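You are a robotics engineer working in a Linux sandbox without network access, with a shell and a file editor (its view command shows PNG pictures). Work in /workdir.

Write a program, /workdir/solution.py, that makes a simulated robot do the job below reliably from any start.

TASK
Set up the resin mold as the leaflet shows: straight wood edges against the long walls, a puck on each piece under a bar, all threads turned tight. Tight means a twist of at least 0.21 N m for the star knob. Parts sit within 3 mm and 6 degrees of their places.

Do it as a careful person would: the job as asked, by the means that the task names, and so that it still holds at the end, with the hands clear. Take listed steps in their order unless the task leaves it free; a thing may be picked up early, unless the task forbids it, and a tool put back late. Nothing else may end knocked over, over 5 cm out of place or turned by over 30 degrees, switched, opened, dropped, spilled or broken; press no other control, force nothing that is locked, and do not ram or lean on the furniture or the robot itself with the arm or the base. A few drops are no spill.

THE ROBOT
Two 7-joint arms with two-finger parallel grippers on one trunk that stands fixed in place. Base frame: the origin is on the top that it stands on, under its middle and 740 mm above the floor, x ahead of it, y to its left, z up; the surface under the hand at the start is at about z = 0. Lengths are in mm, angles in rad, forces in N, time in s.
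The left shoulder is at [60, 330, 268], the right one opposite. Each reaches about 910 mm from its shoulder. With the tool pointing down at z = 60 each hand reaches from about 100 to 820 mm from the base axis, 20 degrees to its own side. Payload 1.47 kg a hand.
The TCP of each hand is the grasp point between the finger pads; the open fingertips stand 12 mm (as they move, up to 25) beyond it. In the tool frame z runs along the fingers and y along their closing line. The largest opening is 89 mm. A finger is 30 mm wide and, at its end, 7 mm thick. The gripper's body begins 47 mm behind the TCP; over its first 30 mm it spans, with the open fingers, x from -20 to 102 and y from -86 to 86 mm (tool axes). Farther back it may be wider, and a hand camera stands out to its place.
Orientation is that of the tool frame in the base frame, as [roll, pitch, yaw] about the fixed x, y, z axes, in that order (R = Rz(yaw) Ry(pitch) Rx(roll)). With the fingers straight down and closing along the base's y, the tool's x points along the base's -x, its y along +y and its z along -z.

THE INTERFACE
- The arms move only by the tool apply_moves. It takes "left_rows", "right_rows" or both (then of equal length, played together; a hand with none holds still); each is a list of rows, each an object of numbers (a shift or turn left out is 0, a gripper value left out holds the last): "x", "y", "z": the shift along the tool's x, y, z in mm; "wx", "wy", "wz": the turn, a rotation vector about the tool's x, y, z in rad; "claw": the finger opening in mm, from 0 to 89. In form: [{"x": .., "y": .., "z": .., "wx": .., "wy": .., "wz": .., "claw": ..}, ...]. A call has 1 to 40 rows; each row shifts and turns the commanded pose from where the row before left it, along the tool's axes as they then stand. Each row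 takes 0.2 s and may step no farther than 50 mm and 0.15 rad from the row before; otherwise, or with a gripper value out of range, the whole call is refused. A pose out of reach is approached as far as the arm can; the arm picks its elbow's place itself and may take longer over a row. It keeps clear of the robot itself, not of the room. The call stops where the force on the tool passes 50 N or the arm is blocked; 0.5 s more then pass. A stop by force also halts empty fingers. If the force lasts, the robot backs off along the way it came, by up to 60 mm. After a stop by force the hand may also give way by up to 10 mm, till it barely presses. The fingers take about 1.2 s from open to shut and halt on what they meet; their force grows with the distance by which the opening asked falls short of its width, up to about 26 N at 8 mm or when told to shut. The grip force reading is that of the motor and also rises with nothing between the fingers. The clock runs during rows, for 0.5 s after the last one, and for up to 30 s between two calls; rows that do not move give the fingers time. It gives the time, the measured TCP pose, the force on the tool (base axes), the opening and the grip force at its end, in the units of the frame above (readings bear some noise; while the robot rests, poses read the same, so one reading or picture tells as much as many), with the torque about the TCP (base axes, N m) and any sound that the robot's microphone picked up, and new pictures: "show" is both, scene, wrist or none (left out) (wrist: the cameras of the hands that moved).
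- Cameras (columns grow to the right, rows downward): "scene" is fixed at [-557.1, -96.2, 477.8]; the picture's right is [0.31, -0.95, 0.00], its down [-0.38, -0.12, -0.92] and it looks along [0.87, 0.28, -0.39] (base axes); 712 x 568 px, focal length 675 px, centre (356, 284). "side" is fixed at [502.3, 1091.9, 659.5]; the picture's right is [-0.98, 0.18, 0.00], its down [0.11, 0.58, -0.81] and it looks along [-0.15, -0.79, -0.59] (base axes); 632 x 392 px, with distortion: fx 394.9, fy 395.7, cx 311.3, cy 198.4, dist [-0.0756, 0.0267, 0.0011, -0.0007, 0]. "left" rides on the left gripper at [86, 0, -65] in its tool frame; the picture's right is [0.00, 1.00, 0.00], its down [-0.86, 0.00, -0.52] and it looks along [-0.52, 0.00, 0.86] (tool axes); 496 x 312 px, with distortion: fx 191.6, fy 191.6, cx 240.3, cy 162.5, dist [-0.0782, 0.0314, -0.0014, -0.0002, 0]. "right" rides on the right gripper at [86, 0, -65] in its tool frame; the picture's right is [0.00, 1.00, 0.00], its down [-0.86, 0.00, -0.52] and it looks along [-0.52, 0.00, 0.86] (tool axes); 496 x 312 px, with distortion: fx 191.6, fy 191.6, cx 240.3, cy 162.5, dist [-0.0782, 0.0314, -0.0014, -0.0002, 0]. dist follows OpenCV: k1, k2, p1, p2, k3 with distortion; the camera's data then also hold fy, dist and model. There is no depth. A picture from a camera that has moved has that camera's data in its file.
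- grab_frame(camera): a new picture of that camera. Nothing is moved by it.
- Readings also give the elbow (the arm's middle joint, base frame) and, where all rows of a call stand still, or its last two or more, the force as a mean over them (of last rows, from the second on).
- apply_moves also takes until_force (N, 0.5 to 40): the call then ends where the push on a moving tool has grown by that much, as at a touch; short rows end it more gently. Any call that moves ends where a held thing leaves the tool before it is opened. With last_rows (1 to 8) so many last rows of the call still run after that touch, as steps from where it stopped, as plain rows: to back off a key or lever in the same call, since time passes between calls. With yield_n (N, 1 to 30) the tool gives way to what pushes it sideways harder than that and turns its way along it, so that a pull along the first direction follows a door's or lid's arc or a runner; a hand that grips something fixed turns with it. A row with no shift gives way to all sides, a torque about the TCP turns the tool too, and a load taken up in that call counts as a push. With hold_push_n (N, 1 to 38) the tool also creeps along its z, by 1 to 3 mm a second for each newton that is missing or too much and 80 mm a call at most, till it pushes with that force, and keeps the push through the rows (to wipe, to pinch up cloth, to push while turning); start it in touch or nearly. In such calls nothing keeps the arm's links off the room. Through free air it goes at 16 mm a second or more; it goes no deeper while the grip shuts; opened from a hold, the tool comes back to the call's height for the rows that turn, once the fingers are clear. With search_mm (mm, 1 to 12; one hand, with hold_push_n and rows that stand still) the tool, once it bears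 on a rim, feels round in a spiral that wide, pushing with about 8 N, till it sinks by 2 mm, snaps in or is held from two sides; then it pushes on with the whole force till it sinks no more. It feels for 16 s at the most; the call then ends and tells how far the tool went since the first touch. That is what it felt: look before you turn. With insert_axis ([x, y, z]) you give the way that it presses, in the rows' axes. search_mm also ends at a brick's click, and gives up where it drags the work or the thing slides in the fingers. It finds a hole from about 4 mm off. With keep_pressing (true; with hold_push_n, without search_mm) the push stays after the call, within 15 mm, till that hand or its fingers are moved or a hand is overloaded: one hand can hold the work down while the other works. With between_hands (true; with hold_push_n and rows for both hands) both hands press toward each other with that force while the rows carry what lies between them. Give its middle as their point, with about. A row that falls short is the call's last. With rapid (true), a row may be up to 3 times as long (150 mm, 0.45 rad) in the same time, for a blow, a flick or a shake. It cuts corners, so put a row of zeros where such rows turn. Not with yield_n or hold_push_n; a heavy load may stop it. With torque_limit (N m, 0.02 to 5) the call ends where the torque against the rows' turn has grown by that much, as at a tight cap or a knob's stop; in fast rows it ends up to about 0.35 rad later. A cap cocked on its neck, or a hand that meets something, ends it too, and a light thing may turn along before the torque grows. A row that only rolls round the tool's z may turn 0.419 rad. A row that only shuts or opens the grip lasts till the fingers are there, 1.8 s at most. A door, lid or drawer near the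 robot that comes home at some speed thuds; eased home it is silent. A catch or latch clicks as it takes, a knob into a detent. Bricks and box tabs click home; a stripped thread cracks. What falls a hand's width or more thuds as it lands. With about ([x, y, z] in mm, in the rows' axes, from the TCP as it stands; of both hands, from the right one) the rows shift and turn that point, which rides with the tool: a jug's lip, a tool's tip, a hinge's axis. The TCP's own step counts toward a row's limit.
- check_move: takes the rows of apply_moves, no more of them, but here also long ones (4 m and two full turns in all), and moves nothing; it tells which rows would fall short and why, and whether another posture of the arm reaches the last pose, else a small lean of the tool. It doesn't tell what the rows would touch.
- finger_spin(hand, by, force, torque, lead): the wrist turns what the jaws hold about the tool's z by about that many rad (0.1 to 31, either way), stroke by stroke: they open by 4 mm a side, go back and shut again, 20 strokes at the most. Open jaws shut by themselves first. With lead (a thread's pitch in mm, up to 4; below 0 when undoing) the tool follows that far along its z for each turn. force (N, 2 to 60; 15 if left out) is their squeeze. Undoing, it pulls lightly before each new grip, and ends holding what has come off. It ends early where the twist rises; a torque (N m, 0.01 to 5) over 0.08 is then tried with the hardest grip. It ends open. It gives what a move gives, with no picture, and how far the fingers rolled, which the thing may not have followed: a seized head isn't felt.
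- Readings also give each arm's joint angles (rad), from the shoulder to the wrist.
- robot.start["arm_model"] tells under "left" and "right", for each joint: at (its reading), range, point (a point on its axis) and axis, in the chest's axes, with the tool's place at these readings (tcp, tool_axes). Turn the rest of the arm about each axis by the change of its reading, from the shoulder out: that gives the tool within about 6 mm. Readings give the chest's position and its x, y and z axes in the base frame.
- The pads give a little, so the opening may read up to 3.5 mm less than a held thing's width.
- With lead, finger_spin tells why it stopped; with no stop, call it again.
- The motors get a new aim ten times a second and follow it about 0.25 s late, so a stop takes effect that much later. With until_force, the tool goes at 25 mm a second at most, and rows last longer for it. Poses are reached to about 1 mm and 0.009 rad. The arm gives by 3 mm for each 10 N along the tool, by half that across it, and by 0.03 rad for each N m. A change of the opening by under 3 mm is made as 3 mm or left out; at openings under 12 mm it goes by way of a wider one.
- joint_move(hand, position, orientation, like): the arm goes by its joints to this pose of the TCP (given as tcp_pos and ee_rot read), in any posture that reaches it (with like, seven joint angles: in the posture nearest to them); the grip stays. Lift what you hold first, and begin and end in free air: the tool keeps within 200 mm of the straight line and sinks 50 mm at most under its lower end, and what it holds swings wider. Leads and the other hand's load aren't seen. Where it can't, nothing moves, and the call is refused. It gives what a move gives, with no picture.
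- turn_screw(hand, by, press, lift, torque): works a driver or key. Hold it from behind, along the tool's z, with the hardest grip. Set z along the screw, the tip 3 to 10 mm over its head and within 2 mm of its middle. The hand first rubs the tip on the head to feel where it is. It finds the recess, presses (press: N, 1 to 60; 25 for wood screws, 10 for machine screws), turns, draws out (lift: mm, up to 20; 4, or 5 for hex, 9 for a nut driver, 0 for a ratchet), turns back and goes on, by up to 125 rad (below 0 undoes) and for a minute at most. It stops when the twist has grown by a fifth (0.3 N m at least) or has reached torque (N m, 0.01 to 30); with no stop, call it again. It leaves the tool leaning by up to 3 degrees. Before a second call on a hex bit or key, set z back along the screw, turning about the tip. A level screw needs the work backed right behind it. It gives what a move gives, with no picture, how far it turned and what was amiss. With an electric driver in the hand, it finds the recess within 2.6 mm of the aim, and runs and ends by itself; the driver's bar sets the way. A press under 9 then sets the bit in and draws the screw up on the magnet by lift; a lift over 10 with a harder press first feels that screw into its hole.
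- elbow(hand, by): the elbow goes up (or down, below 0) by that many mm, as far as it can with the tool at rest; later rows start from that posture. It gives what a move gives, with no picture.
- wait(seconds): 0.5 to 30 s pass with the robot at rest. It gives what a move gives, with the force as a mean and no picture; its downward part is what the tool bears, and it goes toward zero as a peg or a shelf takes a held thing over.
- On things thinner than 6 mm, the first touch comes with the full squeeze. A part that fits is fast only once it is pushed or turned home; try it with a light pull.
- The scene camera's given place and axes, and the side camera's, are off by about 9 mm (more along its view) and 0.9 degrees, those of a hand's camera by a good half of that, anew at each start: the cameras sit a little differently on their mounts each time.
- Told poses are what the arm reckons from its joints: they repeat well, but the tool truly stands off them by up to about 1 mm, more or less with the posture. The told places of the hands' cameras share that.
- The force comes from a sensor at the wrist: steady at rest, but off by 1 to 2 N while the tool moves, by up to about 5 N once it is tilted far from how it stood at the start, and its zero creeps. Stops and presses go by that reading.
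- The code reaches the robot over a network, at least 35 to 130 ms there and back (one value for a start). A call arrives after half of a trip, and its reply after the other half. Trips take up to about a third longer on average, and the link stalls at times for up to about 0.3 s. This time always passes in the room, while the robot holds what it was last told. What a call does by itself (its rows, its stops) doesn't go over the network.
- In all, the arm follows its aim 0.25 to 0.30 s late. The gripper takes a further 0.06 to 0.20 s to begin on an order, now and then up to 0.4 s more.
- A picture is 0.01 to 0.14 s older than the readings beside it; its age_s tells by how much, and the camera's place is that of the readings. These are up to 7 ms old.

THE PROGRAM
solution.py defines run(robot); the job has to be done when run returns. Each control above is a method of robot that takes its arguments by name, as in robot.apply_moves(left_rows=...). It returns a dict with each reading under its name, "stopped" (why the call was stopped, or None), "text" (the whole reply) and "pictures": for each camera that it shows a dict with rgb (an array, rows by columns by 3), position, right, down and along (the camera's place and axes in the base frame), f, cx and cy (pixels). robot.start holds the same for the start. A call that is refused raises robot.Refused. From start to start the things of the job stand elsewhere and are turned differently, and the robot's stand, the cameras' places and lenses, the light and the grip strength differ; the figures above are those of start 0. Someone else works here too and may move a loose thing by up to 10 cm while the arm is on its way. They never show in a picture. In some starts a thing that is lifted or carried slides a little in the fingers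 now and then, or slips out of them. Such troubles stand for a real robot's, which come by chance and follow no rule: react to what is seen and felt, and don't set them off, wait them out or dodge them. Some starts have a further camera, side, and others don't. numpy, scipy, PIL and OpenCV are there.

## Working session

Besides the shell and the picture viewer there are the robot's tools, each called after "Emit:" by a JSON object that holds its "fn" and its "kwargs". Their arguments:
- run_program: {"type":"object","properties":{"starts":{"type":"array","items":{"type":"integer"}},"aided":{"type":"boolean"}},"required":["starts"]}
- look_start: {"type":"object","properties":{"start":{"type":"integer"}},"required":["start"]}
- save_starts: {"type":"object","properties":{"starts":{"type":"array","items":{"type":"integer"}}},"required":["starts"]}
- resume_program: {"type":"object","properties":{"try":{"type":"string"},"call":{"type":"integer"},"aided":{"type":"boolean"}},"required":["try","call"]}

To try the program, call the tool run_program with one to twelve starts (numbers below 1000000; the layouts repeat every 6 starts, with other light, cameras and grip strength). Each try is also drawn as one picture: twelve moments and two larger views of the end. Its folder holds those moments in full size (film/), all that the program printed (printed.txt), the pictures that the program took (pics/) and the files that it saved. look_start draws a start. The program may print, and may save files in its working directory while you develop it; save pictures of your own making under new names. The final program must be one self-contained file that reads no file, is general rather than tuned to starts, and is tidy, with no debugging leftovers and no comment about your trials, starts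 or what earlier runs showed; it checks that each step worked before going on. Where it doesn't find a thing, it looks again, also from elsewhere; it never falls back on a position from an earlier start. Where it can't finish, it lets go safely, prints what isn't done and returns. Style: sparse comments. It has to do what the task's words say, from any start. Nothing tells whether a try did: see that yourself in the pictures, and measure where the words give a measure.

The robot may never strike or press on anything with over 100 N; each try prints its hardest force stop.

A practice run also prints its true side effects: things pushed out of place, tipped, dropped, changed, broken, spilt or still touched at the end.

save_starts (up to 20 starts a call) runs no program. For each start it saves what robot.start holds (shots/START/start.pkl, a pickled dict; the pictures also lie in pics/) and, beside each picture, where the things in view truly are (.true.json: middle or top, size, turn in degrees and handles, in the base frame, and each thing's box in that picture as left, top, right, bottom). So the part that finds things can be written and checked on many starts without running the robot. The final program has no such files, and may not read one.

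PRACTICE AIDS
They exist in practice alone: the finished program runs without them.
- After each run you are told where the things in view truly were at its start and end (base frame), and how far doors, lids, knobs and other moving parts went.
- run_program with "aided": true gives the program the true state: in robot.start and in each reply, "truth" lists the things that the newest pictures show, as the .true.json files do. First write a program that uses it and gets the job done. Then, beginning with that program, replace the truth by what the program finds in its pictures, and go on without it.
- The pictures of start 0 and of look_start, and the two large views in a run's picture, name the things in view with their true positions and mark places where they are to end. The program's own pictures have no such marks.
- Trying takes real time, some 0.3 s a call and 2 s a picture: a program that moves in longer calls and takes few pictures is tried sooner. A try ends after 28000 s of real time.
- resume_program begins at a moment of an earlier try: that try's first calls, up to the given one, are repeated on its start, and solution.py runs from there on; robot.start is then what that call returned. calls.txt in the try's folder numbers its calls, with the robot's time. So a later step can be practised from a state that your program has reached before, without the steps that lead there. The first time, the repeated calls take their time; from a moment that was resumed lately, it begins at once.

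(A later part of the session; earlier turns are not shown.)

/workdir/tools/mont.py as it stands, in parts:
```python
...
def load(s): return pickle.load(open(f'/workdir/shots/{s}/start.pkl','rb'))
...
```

View /workdir/view/a.png

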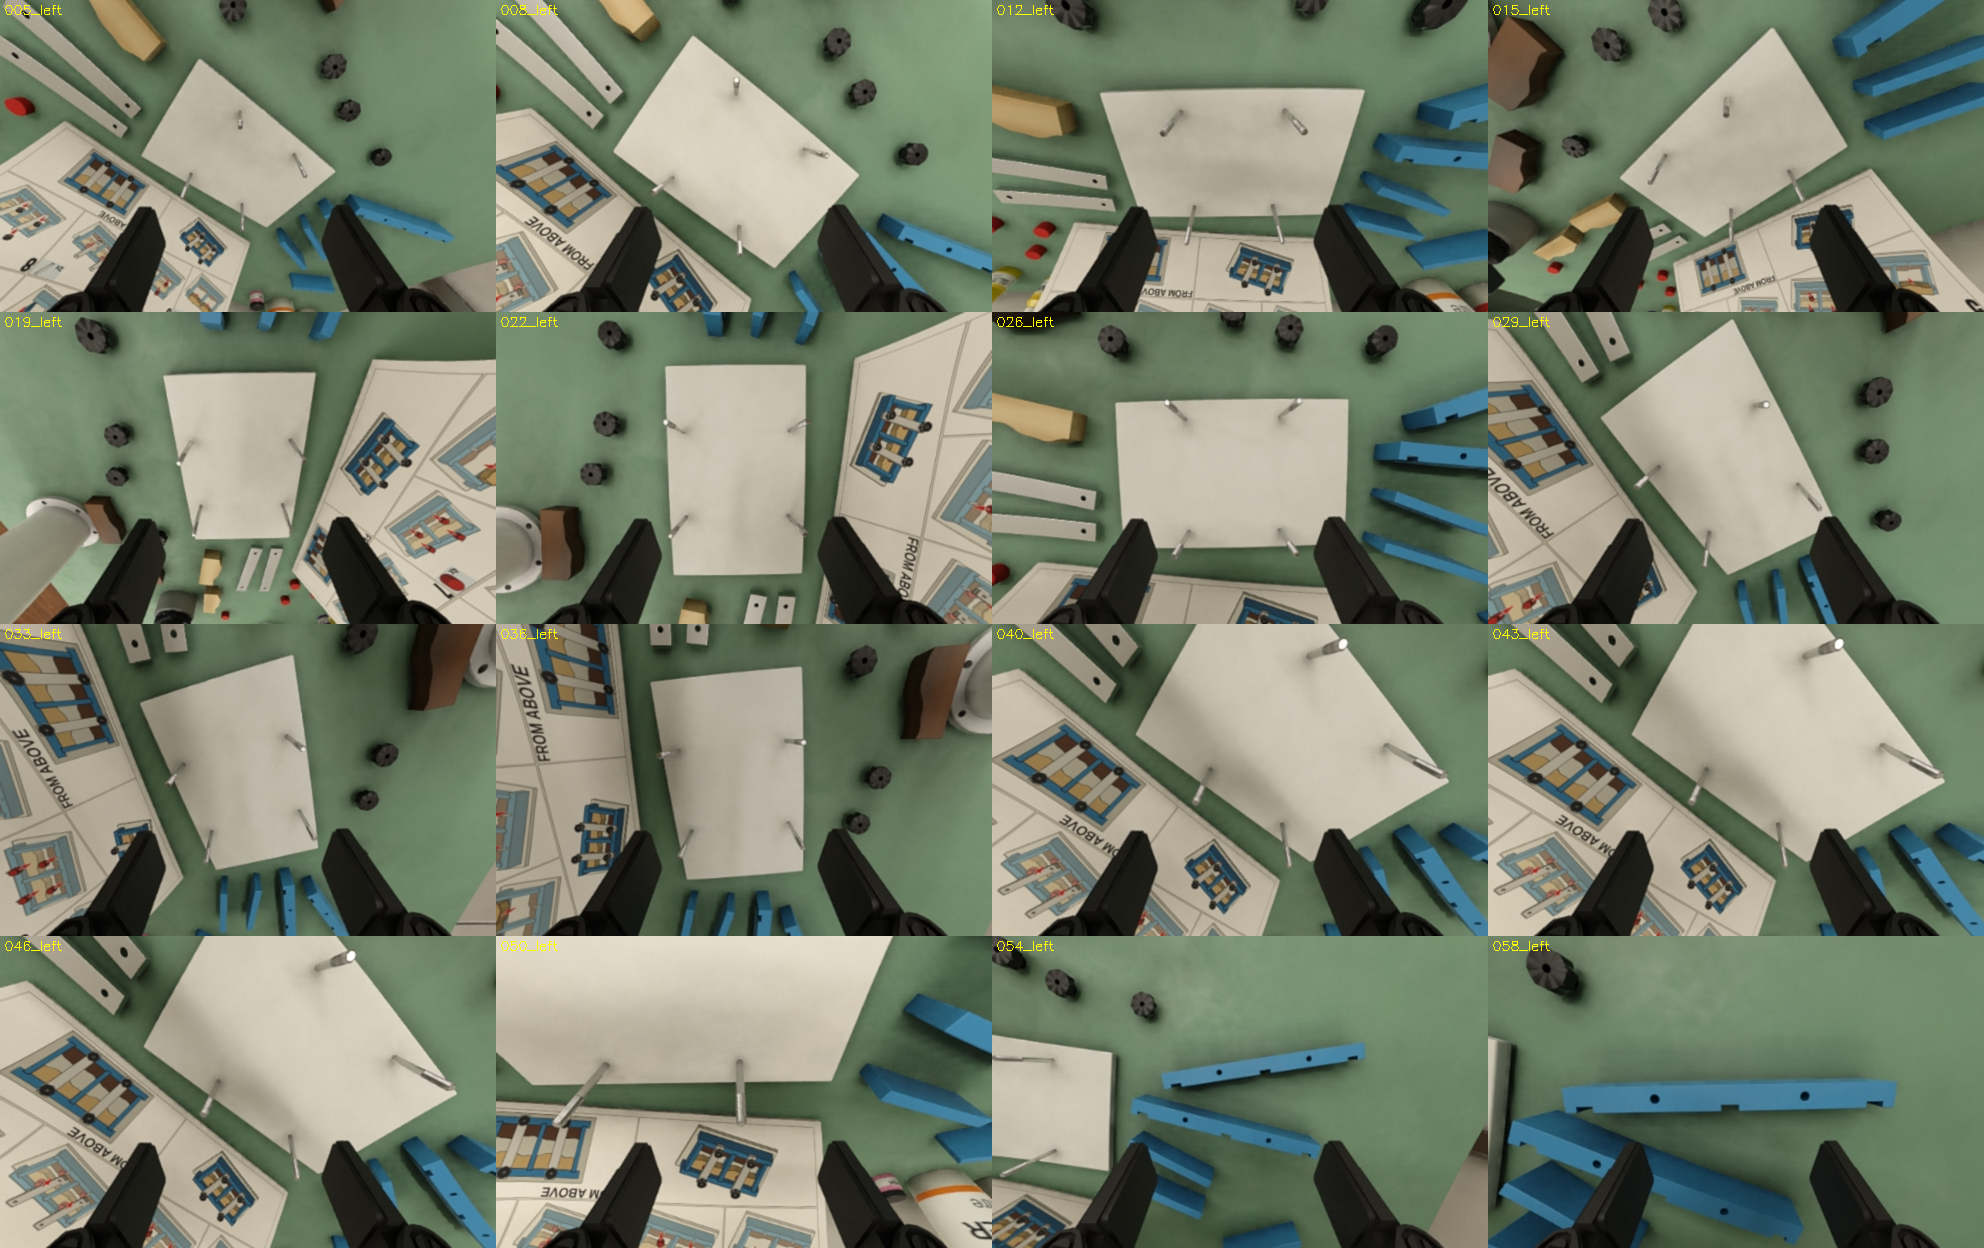

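View /workdir/view/b.png

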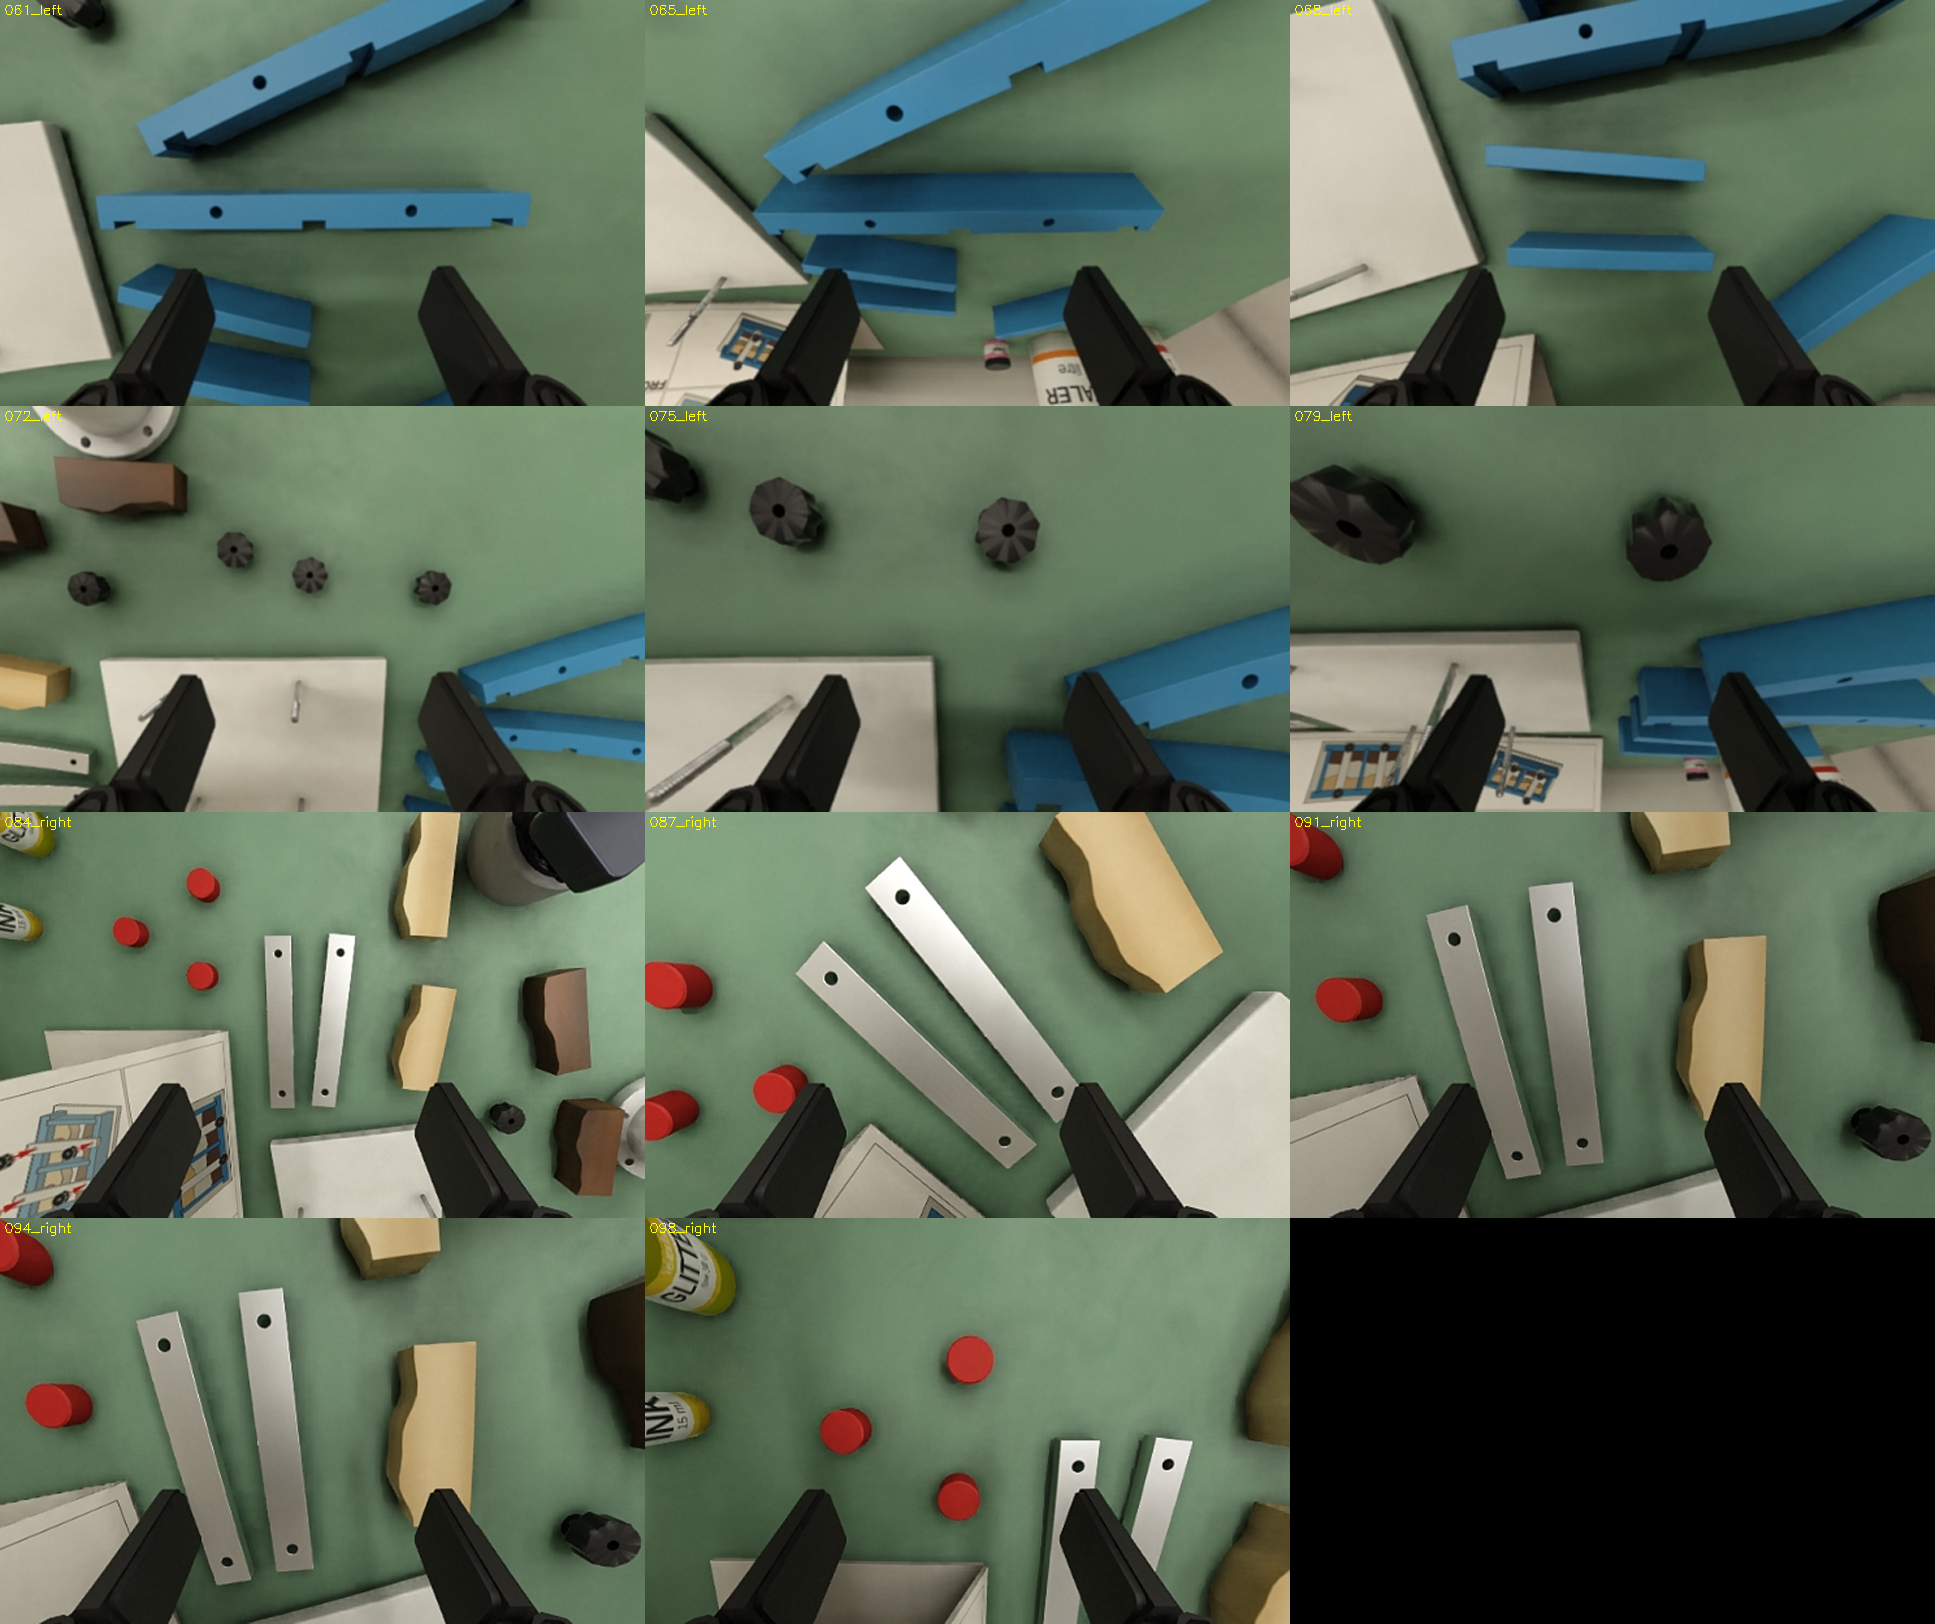

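```bash
cd /workdir; awk '/^go/{g=$0} /^(left|right)/{l=$0; if(g!=""){print g; g=""}; n++; print "    " l}' runs/004_start0/printed.txt | sed -E 's/ F \[.*q / q /; s/ stop None.*//' | awk '/^go/{if(prev)print gl, prev; gl=$0; prev=""; next}{prev=$0} END{print gl,prev}' | cut -c1-200; python3 - <<'E'
import pickle
S=pickle.load(open('/workdir/runs/004_start0/shots.pkl','rb'))
for i in (8,10,24):
    print([l for l in S[i][2]['text'].split('\n') if not any(k in l for k in ('force','torque','chest','width'))])
E
```

```text
go [ 250. -330.  380.]     right t 3.5 p [ 250.7 -329.7  380.1] rot [3.142, 0.0, -3.141] q [0.534, -0.991, -0.234, 2.302, -0.201, 1.812, -2.786]
go [303.89 201.   229.67]     left t 6.8 p [303.2 201.1 229.6] rot [-3.141, 0.0, 3.141] q [-0.642, -1.126, 0.81, 2.571, 0.714, 1.545, 2.901]
go [399.64 201.   176.42]     left t 9.1 p [399.8 200.9 176.7] rot [-3.14, -0.372, 3.14] q [-1.393, -0.719, 1.45, 2.124, 0.663, 1.595, 2.869]
go [354.65 228.   161.1 ]     left t 12.1 p [354.3 228.1 160.6] rot [3.138, -0.007, 2.464] q [-0.759, -0.866, 1.007, 2.625, 0.752, 1.201, 2.173]
go [377.87 258.47 186.81]     left t 15.1 p [378.1 257.9 186.7] rot [3.14, 0.002, 1.745] q [-0.717, -0.691, 0.85, 2.564, 0.555, 1.138, 1.494]
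go [431.21 254.36 203.95]     left t 18.4 p [431.2 255.5 204.4] rot [3.138, -0.002, 0.886] q [-0.674, -0.412, 0.803, 2.389, 0.335, 1.066, 0.805]
go [371.69 180.85 174.78]     left t 20.9 p [371.5 180.4 174.8] rot [3.14, -0.456, 0.894] q [-0.473, -0.82, 1.129, 2.613, 0.349, 0.904, 1.206]
go [409.5  183.59 154.85]     left t 25.2 p [409.3 183.1 154.6] rot [3.138, -0.463, 2.461] q [-1.414, -0.892, 1.587, 2.018, 0.595, 1.59, 2.316]
go [375.15 196.32 166.54]     left t 28.6 p [375.5 196.1 166.3] rot [-3.142, -0.195, -2.795] q [-1.201, -1.061, 1.225, 2.356, 0.955, 1.628, 3.025]
go [344.79 147.64 203.95]     left t 30.9 p [359.3 171.2 186.6] rot [3.133, -0.094, -2.506] q [-1.604, -2.016, 0.812, 2.337, 1.363, 2.508, 3.056]
go [395.32 210.04 176.42]     left t 33.3 p [383.  198.9 181. ] rot [-3.136, -0.281, -2.332] q [-1.892, -2.018, 0.801, 2.258, 1.447, 2.712, 3.061]
go [408.41 112.41 109.97]     left t 36.5 p [396.2 153.  142.5] rot [-3.041, -0.002, -3.12] q [-1.471, -2.014, 1.009, 2.395, 1.602, 2.325, 2.615]
go [302.72 198.   109.97]     left t 38.5 p [396.2 153.  142.5] rot [-3.041, -0.002, -3.12] q [-1.471, -2.014, 1.009, 2.395, 1.602, 2.325, 2.615]
go [373.2  285.04 109.97]     left t 40.4 p [396.2 153.  142.5] rot [-3.041, -0.002, -3.12] q [-1.471, -2.014, 1.009, 2.395, 1.602, 2.325, 2.615]
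go [478.9  199.45 109.97]     left t 43.4 p [478.8 199.1 109.7] rot [-3.138, 0.241, 2.459] q [-1.454, -1.695, 1.304, 2.403, 1.7, 1.796, 1.805]
go [551.58 473.31 194.57]     left t 48.2 p [552.  473.4 194.2] rot [-3.141, -0.367, 2.62] q [-2.436, -1.489, 1.239, 1.517, 1.115, 1.958, 1.644]
go [552.5  522.49  96.09]     left t 51.4 p [552.8 522.4  96.1] rot [3.141, -0.366, 2.754] q [-2.529, -1.607, 1.372, 1.539, 1.246, 1.848, 1.747]
go [594.73 431.27  96.09]     left t 55.4 p [595.2 431.4  95.8] rot [-3.14, -0.37, 2.356] q [-2.334, -1.63, 1.363, 1.532, 1.262, 1.791, 1.564]
go [558.06 467.94 107.72]     left t 58.2 p [557.6 467.6 107.9] rot [3.14, 0.239, 2.356] q [-2.302, -1.435, 1.424, 2.025, 1.606, 1.735, 1.182]
go [612.63 314.82  96.09]     left t 60.9 p [612.8 315.2  96.9] rot [-3.139, -0.365, 2.178] q [-2.159, -1.621, 1.358, 1.478, 1.271, 1.808, 1.614]
go [343.09 329.4  154.87]     left t 64.1 p [343.1 328.3 155.4] rot [-3.14, -0.374, 2.465] q [-1.525, -1.696, 1.183, 2.41, 0.963, 1.929, 1.518]
go [420.91 374.02  61.32]     left t 66.8 p [421.1 373.7  60.9] rot [-3.142, -0.368, 2.458] q [-1.745, -1.662, 1.475, 2.26, 1.21, 1.703, 1.55]
go [394.21 395.64  68.08]     left t 69.5 p [394.6 395.5  68.4] rot [3.133, 0.331, 2.461] q [-1.749, -1.452, 1.403, 2.735, 1.672, 1.665, 1.124]
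go [350. 450. 350.]     left t 71.8 p [351.4 452.  350.4] rot [-3.134, -0.004, -3.142] q [-2.093, -1.26, 0.749, 2.087, 0.813, 2.053, 1.775]
go [259.46 -15.54 164.57]     right t 75.3 p [259.7 -15.6 165.1] rot [-3.14, -0.367, -2.36] q [0.958, 0.042, 0.007, 2.15, 0.066, 1.312, -2.986]
go [280.74 -25.    66.09]     right t 79.1 p [280.  -24.7  64.9] rot [-3.136, -0.372, 3.141] q [0.867, 0.164, -0.052, 2.344, 0.342, 0.929, -2.576]
go [186.    90.74  80.09]     right t 81.9 p [244.7  17.6  71.5] rot [3.14, -0.37, -2.552] q [0.942, 0.248, 0.066, 2.194, 0.154, 1.045, -2.824]
go [174.89  90.52  70.24]     right t 83.9 p [244.7  17.7  71.5] rot [3.14, -0.37, -2.552] q [0.942, 0.248, 0.066, 2.192, 0.154, 1.045, -2.824]
go [ 281.73 -138.27   72.09]     right t 87.8 p [ 281.9 -138.1   72.5] rot [-3.136, -0.363, -2.355] q [-0.972, 0.157, 1.696, 2.532, -0.204, 1.007, -3.033]
['time_s: 30.9', 'left_tcp_pos: [359.3, 171.2, 186.6]', 'left_ee_rot: [3.133, -0.094, -2.506]', 'left_joint angles: [-1.604, -2.016, 0.812, 2.337, 1.363, 2.508, 3.056]', 'left_elbow: [107.0, 51.0, 174.0]', 'right_tcp_pos: [250.7, -329.8, 380.0]', 'right_ee_rot: [3.142, 0.0, -3.141]', 'right_joint angles: [0.534, -0.991, -0.234, 2.302, -0.202, 1.812, -2.786]', 'right_elbow: [-121.1, -451.1, 470.8]', "left joints allow a turn about the tool's z of: [1.745, 0.0]"]
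['time_s: 36.5', 'left_tcp_pos: [396.2, 153.0, 142.5]', 'left_ee_rot: [-3.041, -0.002, -3.12]', 'left_joint angles: [-1.471, -2.014, 1.009, 2.395, 1.602, 2.325, 2.615]', 'left_elbow: [76.9, 50.0, 167.1]', 'right_tcp_pos: [250.7, -329.7, 380.0]', 'right_ee_rot: [3.142, 0.0, -3.141]', 'right_joint angles: [0.534, -0.991, -0.234, 2.302, -0.202, 1.812, -2.786]', 'right_elbow: [-121.1, -451.1, 470.8]', "left joints allow a turn about the tool's z of: [5.585, -0.175]"]
['time_s: 81.9', 'left_tcp_pos: [351.5, 451.9, 349.9]', 'left_ee_rot: [-3.133, -0.004, 3.14]', 'left_joint angles: [-2.093, -1.26, 0.749, 2.087, 0.813, 2.053, 1.773]', 'left_elbow: [224.0, 116.0, 394.0]', 'right_tcp_pos: [244.7, 17.6, 71.5]', 'right_ee_rot: [3.14, -0.37, -2.552]', 'right_joint angles: [0.942, 0.248, 0.066, 2.194, 0.154, 1.045, -2.824]', 'right_elbow: [128.9, -229.0, 539.0]', "right joints allow a turn about the tool's z of: [1.047, -0.175]"]
```

```bash
cd /workdir; ls -l --time-style=full-iso runs/004_start0 | cut -c24-; cat > dev/kin0.py <<'E'
import pickle,numpy as np
from scipy.spatial.transform import Rotation as Ro
np.set_printoptions(precision=3, suppress=True, linewidth=160)
def zero_model(m):
    # undo the readings from the wrist in
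    pts=np.array(m['point'],float); ax=np.array(m['axis'],float); ax/=np.linalg.norm(ax,axis=1)[:,None]
    tcp=np.array(m['tcp'],float); R=np.array(m['tool_axes'],float).T
    for j in range(7):
        Q=Ro.from_rotvec(-ax[j]*m['at'][j]).as_matrix(); o=pts[j].copy()
        pts[j+1:]=(pts[j+1:]-o)@Q.T+o; ax[j+1:]=ax[j+1:]@Q.T; tcp=Q@(tcp-o)+o; R=Q@R
    return pts,ax,tcp,R
if __name__=='__main__':
  for s in (0,3):
    d=pickle.load(open(f'/workdir/shots/{s}/start.pkl','rb'))
    for h in ('left','right'):
        p,a,t,R=zero_model(d['arm_model'][h]); print(h); print(np.c_[p,a]); print(t,R.T.ravel())
E
python3 dev/kin0.py
```

```text
t     1783 1970-01-01 00:00:00.000000000 +0000 calls.txt
t     4096 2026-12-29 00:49:03.833315859 +0000 film
t  1237398 1970-01-01 00:00:00.000000000 +0000 film.png
t     4096 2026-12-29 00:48:59.424204216 +0000 pics
t    11179 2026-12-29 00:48:59.096011286 +0000 printed.txt
t 12603386 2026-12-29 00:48:59.437315698 +0000 shots.pkl
t     3503 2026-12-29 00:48:05.298774582 +0000 solution.py
left
[[ 60.    330.      0.      0.      0.     -1.   ]
 [ 60.    330.      0.      0.      1.      0.   ]
 [ 59.988 329.982 293.069  -0.     -0.     -1.   ]
 [112.568 330.033 293.014  -0.      1.      0.   ]
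 [ 35.125 330.04  635.468  -0.      0.     -1.   ]
 [ 35.125 330.04  635.468  -0.      1.      0.   ]
 [-40.827 329.985 732.475  -0.     -0.     -1.   ]]
[-40.742 329.99  882.275] [-1. -0.  0.  0. -1.  0.  0.  0.  1.]
right
[[  60.    -330.       0.       0.       0.       1.   ]
 [  60.    -330.       0.       0.       1.       0.   ]
 [  60.011 -329.995  293.045   -0.      -0.       1.   ]
 [ 112.539 -329.991  293.013    0.       1.      -0.   ]
 [  34.993 -329.967  635.427   -0.       0.       1.   ]
 [  34.993 -329.967  635.427    0.       1.       0.   ]
 [ -41.051 -329.965  732.42    -0.       0.       1.   ]]
[ -41.072 -329.969  882.22 ] [-1.  0. -0. -0. -1.  0. -0.  0.  1.]
left
[[ 60.    330.      0.      0.      0.     -1.   ]
 [ 60.    330.      0.      0.      1.      0.   ]
 [ 59.954 330.003 293.056   0.     -0.     -1.   ]
 [112.488 329.994 293.081  -0.      1.      0.   ]
 [ 35.02  330.013 635.544   0.      0.     -1.   ]
 [ 35.02  330.013 635.544  -0.      1.      0.   ]
 [-41.046 329.947 732.512   0.      0.     -1.   ]]
[-41.059 329.89  882.313] [-1.  0. -0. -0. -1. -0. -0. -0.  1.]
right
[[  60.    -330.       0.       0.       0.       1.   ]
 [  60.    -330.       0.      -0.       1.       0.   ]
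 [  60.025 -330.036  292.985    0.      -0.       1.   ]
 [ 112.53  -330.001  293.044    0.       1.      -0.   ]
 [  35.055 -329.995  635.567   -0.       0.       1.   ]
 [  35.055 -329.995  635.567   -0.       1.       0.   ]
 [ -40.987 -329.998  732.579    0.      -0.       1.   ]]
[ -41.012 -330.104  882.379] [-1.  0.  0. -0. -1. -0.  0. -0.  1.]
```

```bash
cd /workdir
cat > dev/cal0.py <<'E'
import pickle,numpy as np,cv2,sys
from scipy.spatial.transform import Rotation as Ro
from scipy.optimize import least_squares
from scipy.ndimage import map_coordinates
np.set_printoptions(precision=3, suppress=True, linewidth=160)
CAMP=np.array([86,0,-65.]); 
def frame(pic):
    R=np.array([pic['right'],pic['down'],pic['along']]).T
    return np.array(pic['position']),Ro.from_matrix(R).as_matrix()
def proj(pic,c,P,fr=None,ex=None):
    p,R=fr or frame(pic)
    p=p+R@c[:3]; R=R@Ro.from_rotvec(c[3:6]).as_matrix()
    if ex is not None: p=p+ex[:3]; R=Ro.from_rotvec(ex[3:]).as_matrix()@R
    X=(P-p)@R; x=X[:,0]/X[:,2]; y=X[:,1]/X[:,2]; r2=x*x+y*y
    k1,k2,p1,p2,_=pic['dist']; k1=k1+c[9]; k2=k2+c[10]
    g=1+k1*r2+k2*r2*r2
    xd=x*g+2*p1*x*y+p2*(r2+2*x*x); yd=y*g+p1*(r2+2*y*y)+2*p2*x*y
    f=pic['f']*(1+c[6])
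    return np.c_[f*xd+pic['cx']+c[7],f*yd+pic['cy']+c[8]]
def rect(w,h,n=30):
    P=[];N=[];T=[]
    cs=np.array([[w,h],[-w,h],[-w,-h],[w,-h]])
    for i in range(4):
        a,b=cs[i],cs[(i+1)%4]; t=np.linspace(.04,.96,n)[:,None]; d=(b-a)/np.linalg.norm(b-a)
        P.append(a+t*(b-a)); T.append(np.tile(d,(n,1))); N.append(np.tile([d[1],-d[0]],(n,1)))
    return map(np.vstack,(P,N,T))
def world(P,b,z):
    c,s=np.cos(b[2]),np.sin(b[2]); return np.c_[P@np.array([[c,s],[-s,c]])+b[:2],np.full(len(P),z)]
def measure(pic,c,b,z,rng):
    P,N,T=rect(140,90); W=world(P,b,z); Wn=world(P+N,b,z)-W; Wt=world(P+T,b,z)
    ok=((frame(pic)[0]-W)*Wn).sum(1)<0
    u=proj(pic,c,W); t=proj(pic,c,Wt)-u; t/=np.linalg.norm(t,axis=1)[:,None]; n=np.c_[t[:,1],-t[:,0]]
    n*=np.sign(((proj(pic,c,W+Wn)-u)*n).sum(1))[:,None]
    s=np.arange(-rng-3,rng+3.01,.25); Q=u[:,None]+s[None,:,None]*n[:,None]
    im=pic['rgb'].astype(np.float32)
    prof=np.stack([map_coordinates(im[...,k],[Q[...,1],Q[...,0]],order=1) for k in range(3)],-1)
    ok&=(Q[...,0].min(1)>1)&(Q[...,0].max(1)<494)&(Q[...,1].min(1)>1)&(Q[...,1].max(1)<310)
    L=prof[...,0]+prof[...,2]; g=L[:,:-6]-L[:,6:]; g[:,:9]=0; g[:,-9:]=0
    k=g.argmax(1); out=[]
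    for i in np.nonzero(ok)[0]:
        j=k[i]; w=np.clip(g[i,max(0,j-6):j+7]-.4*g[i,j],0,None); e=(w*s[3:-3][max(0,j-6):j+7]).sum()/max(w.sum(),1e-9)
        o=prof[i,min(j+3+10,len(s)-1)]
        if g[i,j]>40 and o[1]>o[0]*1.08 and o[1]>o[2]*1.08 and o[1]>40: out.append([*P[i],*(u[i]+e*n[i]),*n[i]])
    return np.array(out).reshape(-1,6)
if __name__=='__main__':
  S=pickle.load(open('/workdir/runs/004_start0/shots.pkl','rb'))[:14]
  pics=[s[1]['pictures'][s[0]] for s in S]
  for mode in ('cam','tcp'):
    def fr(i):
        if mode=='cam': return frame(pics[i])
        l=S[i][2]; R=Ro.from_euler('xyz',l['left_ee_rot']).as_matrix()
        a=np.arctan2(.517,.856); CR=np.array([[0,1,0],[-np.cos(a),0,-np.sin(a)],[-np.sin(a),0,np.cos(a)]]).T
        return np.array(l['left_tcp_pos'])+R@CAMP,R@CR
    for free in (6,7,9,11):
        x=np.r_[388,201,np.radians(-129),12,np.zeros(11)]
        for rng in (12,6,3,2):
            M=[measure(p,x[4:],x[:3],x[3],rng) for p in pics]
            def res(v,split=False):
                y=np.r_[v,np.zeros(11-free)]
                r=[((proj(p,y[4:],world(m[:,:2],y[:3],y[3]),fr(i))-m[:,2:4])*m[:,4:]).sum(1) for i,(p,m) in enumerate(zip(pics,M))]
                return r if split else np.concatenate(r)
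            r=least_squares(res,x[:4+free],loss='cauchy',f_scale=max(.3,rng/6),x_scale='jac'); x[:4+free]=r.x
        print(mode,free,x,'mad',1.48*np.median(abs(r.fun)),len(r.fun))
    if mode=='cam': pickle.dump(x,open('/workdir/dev/cal_left0.pkl','wb'))
    # per view pose residual
    for i,(p,m) in enumerate(zip(pics,M)):
        f=lambda e:((proj(p,x[4:],world(m[:,:2],x[:3]+e,x[3]),fr(i))-m[:,2:4])*m[:,4:]).sum(1)
        q=least_squares(f,np.zeros(3),loss='cauchy',f_scale=.3,x_scale='jac'); print('  ',i,len(m),q.x*[1,1,57.3],1.48*np.median(abs(q.fun)).round(3))
E
python3 dev/cal0.py
```

```text
cam 6 [387.411 201.398  -2.243  13.922  -1.676   1.091   8.559   0.005   0.004   0.006   0.      0.      0.      0.      0.   ] mad 0.1209274303765522 1327
cam 7 [387.405 201.402  -2.243  13.865  -1.666   1.      8.443   0.005   0.004   0.006   0.001   0.      0.      0.      0.   ] mad 0.12074788594663004 1327
cam 9 [387.418 201.367  -2.243  13.981  -1.776   0.972   8.548   0.007   0.003   0.006   0.     -0.22   -0.529   0.      0.   ] mad 0.11461259629238242 1329
cam 11 [387.446 201.366  -2.243  13.985  -1.823   1.069   7.937   0.007   0.005   0.006   0.001   0.049  -0.414   0.003   0.   ] mad 0.10488039894765157 1330
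   0 88 [-0.138  0.036 -0.012] 0.0592
   1 114 [-0.008 -0.041  0.01 ] 0.08732
   2 81 [-0.076  0.006  0.001] 0.07696
   3 88 [ 0.012 -0.149 -0.001] 0.053279999999999994
   4 82 [ 0.242 -0.015 -0.033] 0.08288
   5 117 [-0.023  0.143 -0.024] 0.09028
   6 102 [0.073 0.023 0.042] 0.09916
   7 113 [-0.099 -0.023  0.004] 0.07696
   8 117 [ 0.027 -0.077  0.012] 0.12432
   9 115 [ 0.093  0.141 -0.008] 0.111
   10 87 [-0.016  0.014 -0.018] 0.07696
   11 88 [-0.019  0.011 -0.016] 0.07547999999999999
   12 88 [-0.005  0.03  -0.012] 0.07844
   13 50 [ 0.056 -0.038  0.053] 0.06363999999999999
tcp 6 [388.043 201.38   -2.243  14.117  -1.624   1.271   8.345   0.006   0.004   0.006   0.      0.      0.      0.      0.   ] mad 0.18257019179165546 1329
tcp 7 [388.051 201.372  -2.243  14.21   -1.63    1.415   8.515   0.007   0.004   0.006  -0.001   0.      0.      0.      0.   ] mad 0.1816323013791436 1330
tcp 9 [388.064 201.284  -2.244  14.411  -2.036   1.383   8.205   0.01    0.001   0.007  -0.     -0.888  -0.78    0.      0.   ] mad 0.14925431031050837 1329
tcp 11 [388.099 201.304  -2.245  14.436  -2.084   1.468   7.496   0.01    0.004   0.007   0.001  -0.347  -0.71    0.005  -0.   ] mad 0.14231445824747044 1330
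   0 88 [-0.172 -0.103  0.016] 0.08584
   1 114 [ 0.021  0.141 -0.018] 0.06956
   2 81 [ 0.359  0.129 -0.012] 0.07547999999999999
   3 88 [ 0.011 -0.356  0.023] 0.07252
   4 82 [0.601 0.52  0.012] 0.08288
   5 118 [-0.057  0.018 -0.008] 0.10804
   6 100 [-0.144  0.     0.059] 0.09028
   7 112 [ 0.068 -0.071 -0.041] 0.06512
   8 117 [ 0.191 -0.065  0.015] 0.13172
   9 117 [ 0.053 -0.085 -0.013] 0.1258
   10 87 [-0.029  0.047 -0.01 ] 0.12432
   11 88 [-0.032  0.043 -0.007] 0.1258
   12 88 [-0.02   0.06  -0.003] 0.1184
   13 50 [-0.011 -0.054  0.034] 0.07104
```

```bash
cd /workdir
cat > dev/geo0.py <<'E'
from cal0 import *
def ortho(pic,c,b,z,w,h,s=6):
    xs=np.arange(-w,w,1/s)+.5/s; ys=np.arange(h,-h,-1/s)-.5/s; X,Y=np.meshgrid(xs,ys)
    u=proj(pic,c,world(np.c_[X.ravel(),Y.ravel()],b,z)).astype(np.float32).reshape(*X.shape,2)
    return cv2.remap(pic['rgb'],u[...,0],u[...,1],cv2.INTER_CUBIC)
def vert(pic,c,p,w,z0,z1,s=8):
    d=np.array(p)-pic['position'][:2]; d/=np.linalg.norm(d); t=np.array([d[1],-d[0]])
    xs=np.arange(-w,w,1/s)+.5/s; zs=np.arange(z1,z0,-1/s)-.5/s; X,Z=np.meshgrid(xs,zs)
    u=proj(pic,c,np.c_[np.array(p)+X.ravel()[:,None]*t,Z.ravel()]).astype(np.float32).reshape(*X.shape,2)
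    return cv2.remap(pic['rgb'],u[...,0],u[...,1],cv2.INTER_CUBIC)
def grid(im,s,step=10,x0=0,y0=0):
    im=im.copy(); h,w=im.shape[:2]
    for x in np.arange(-300,300,step):
        for y in np.arange(-300,300,step):
            u,v=int(w/2+x*s),int(h/2-y*s)
            if 0<=u<w and 0<=v<h: im[max(v-1,0):v+1,max(u-1,0):u+1]=(255,0,0) if x%50 or y%50 else (255,255,0)
    return im
def stack(ims,ax=0):
    m=max(i.shape[1-ax] for i in ims)
    return np.concatenate([np.pad(i,[(0,0 if ax==0 else m-i.shape[0]),(0,0 if ax==1 else m-i.shape[1]),(0,0)]) for i in ims],ax)
if __name__=='__main__':
    S=pickle.load(open('/workdir/runs/004_start0/shots.pkl','rb')); pics=[s[1]['pictures'][s[0]] for s in S]
    x=pickle.load(open('/workdir/dev/cal_left0.pkl','rb')); c=x[4:]; r=np.radians
    A=[grid(ortho(pics[15],c,[524,534,r(-112)],40,135,18),6),grid(ortho(pics[16],c,[573,453,r(-135)],40,135,18),6),grid(ortho(pics[18],c,[576,360,r(30)],40,70,18),6)]
    st=[world(np.array([[a*56,b*68]]),x[:3],0)[0,:2] for a,b in ((1,1),(-1,-1),(-1,1),(1,-1))]
    B=[grid(vert(pics[i],c,st[k],12,0,100,6),6) for i,k in ((13,0),(13,2),(10,1),(20,1),(2,1),(2,0))]
    kn=[grid(np.clip(ortho(pics[i],c,[395,395,0],z,35,35,6)*2.2,0,255).astype(np.uint8),6) for i,z in ((20,22),)]
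    cv2.imwrite('/workdir/view/a.png',stack(A+[stack(B+kn,1)])[...,::-1]); print(x)
E
cd dev; python3 geo0.py
```

```text
[387.446 201.366  -2.243  13.985  -1.823   1.069   7.937   0.007   0.005   0.006   0.001   0.049  -0.414   0.003   0.   ]
```

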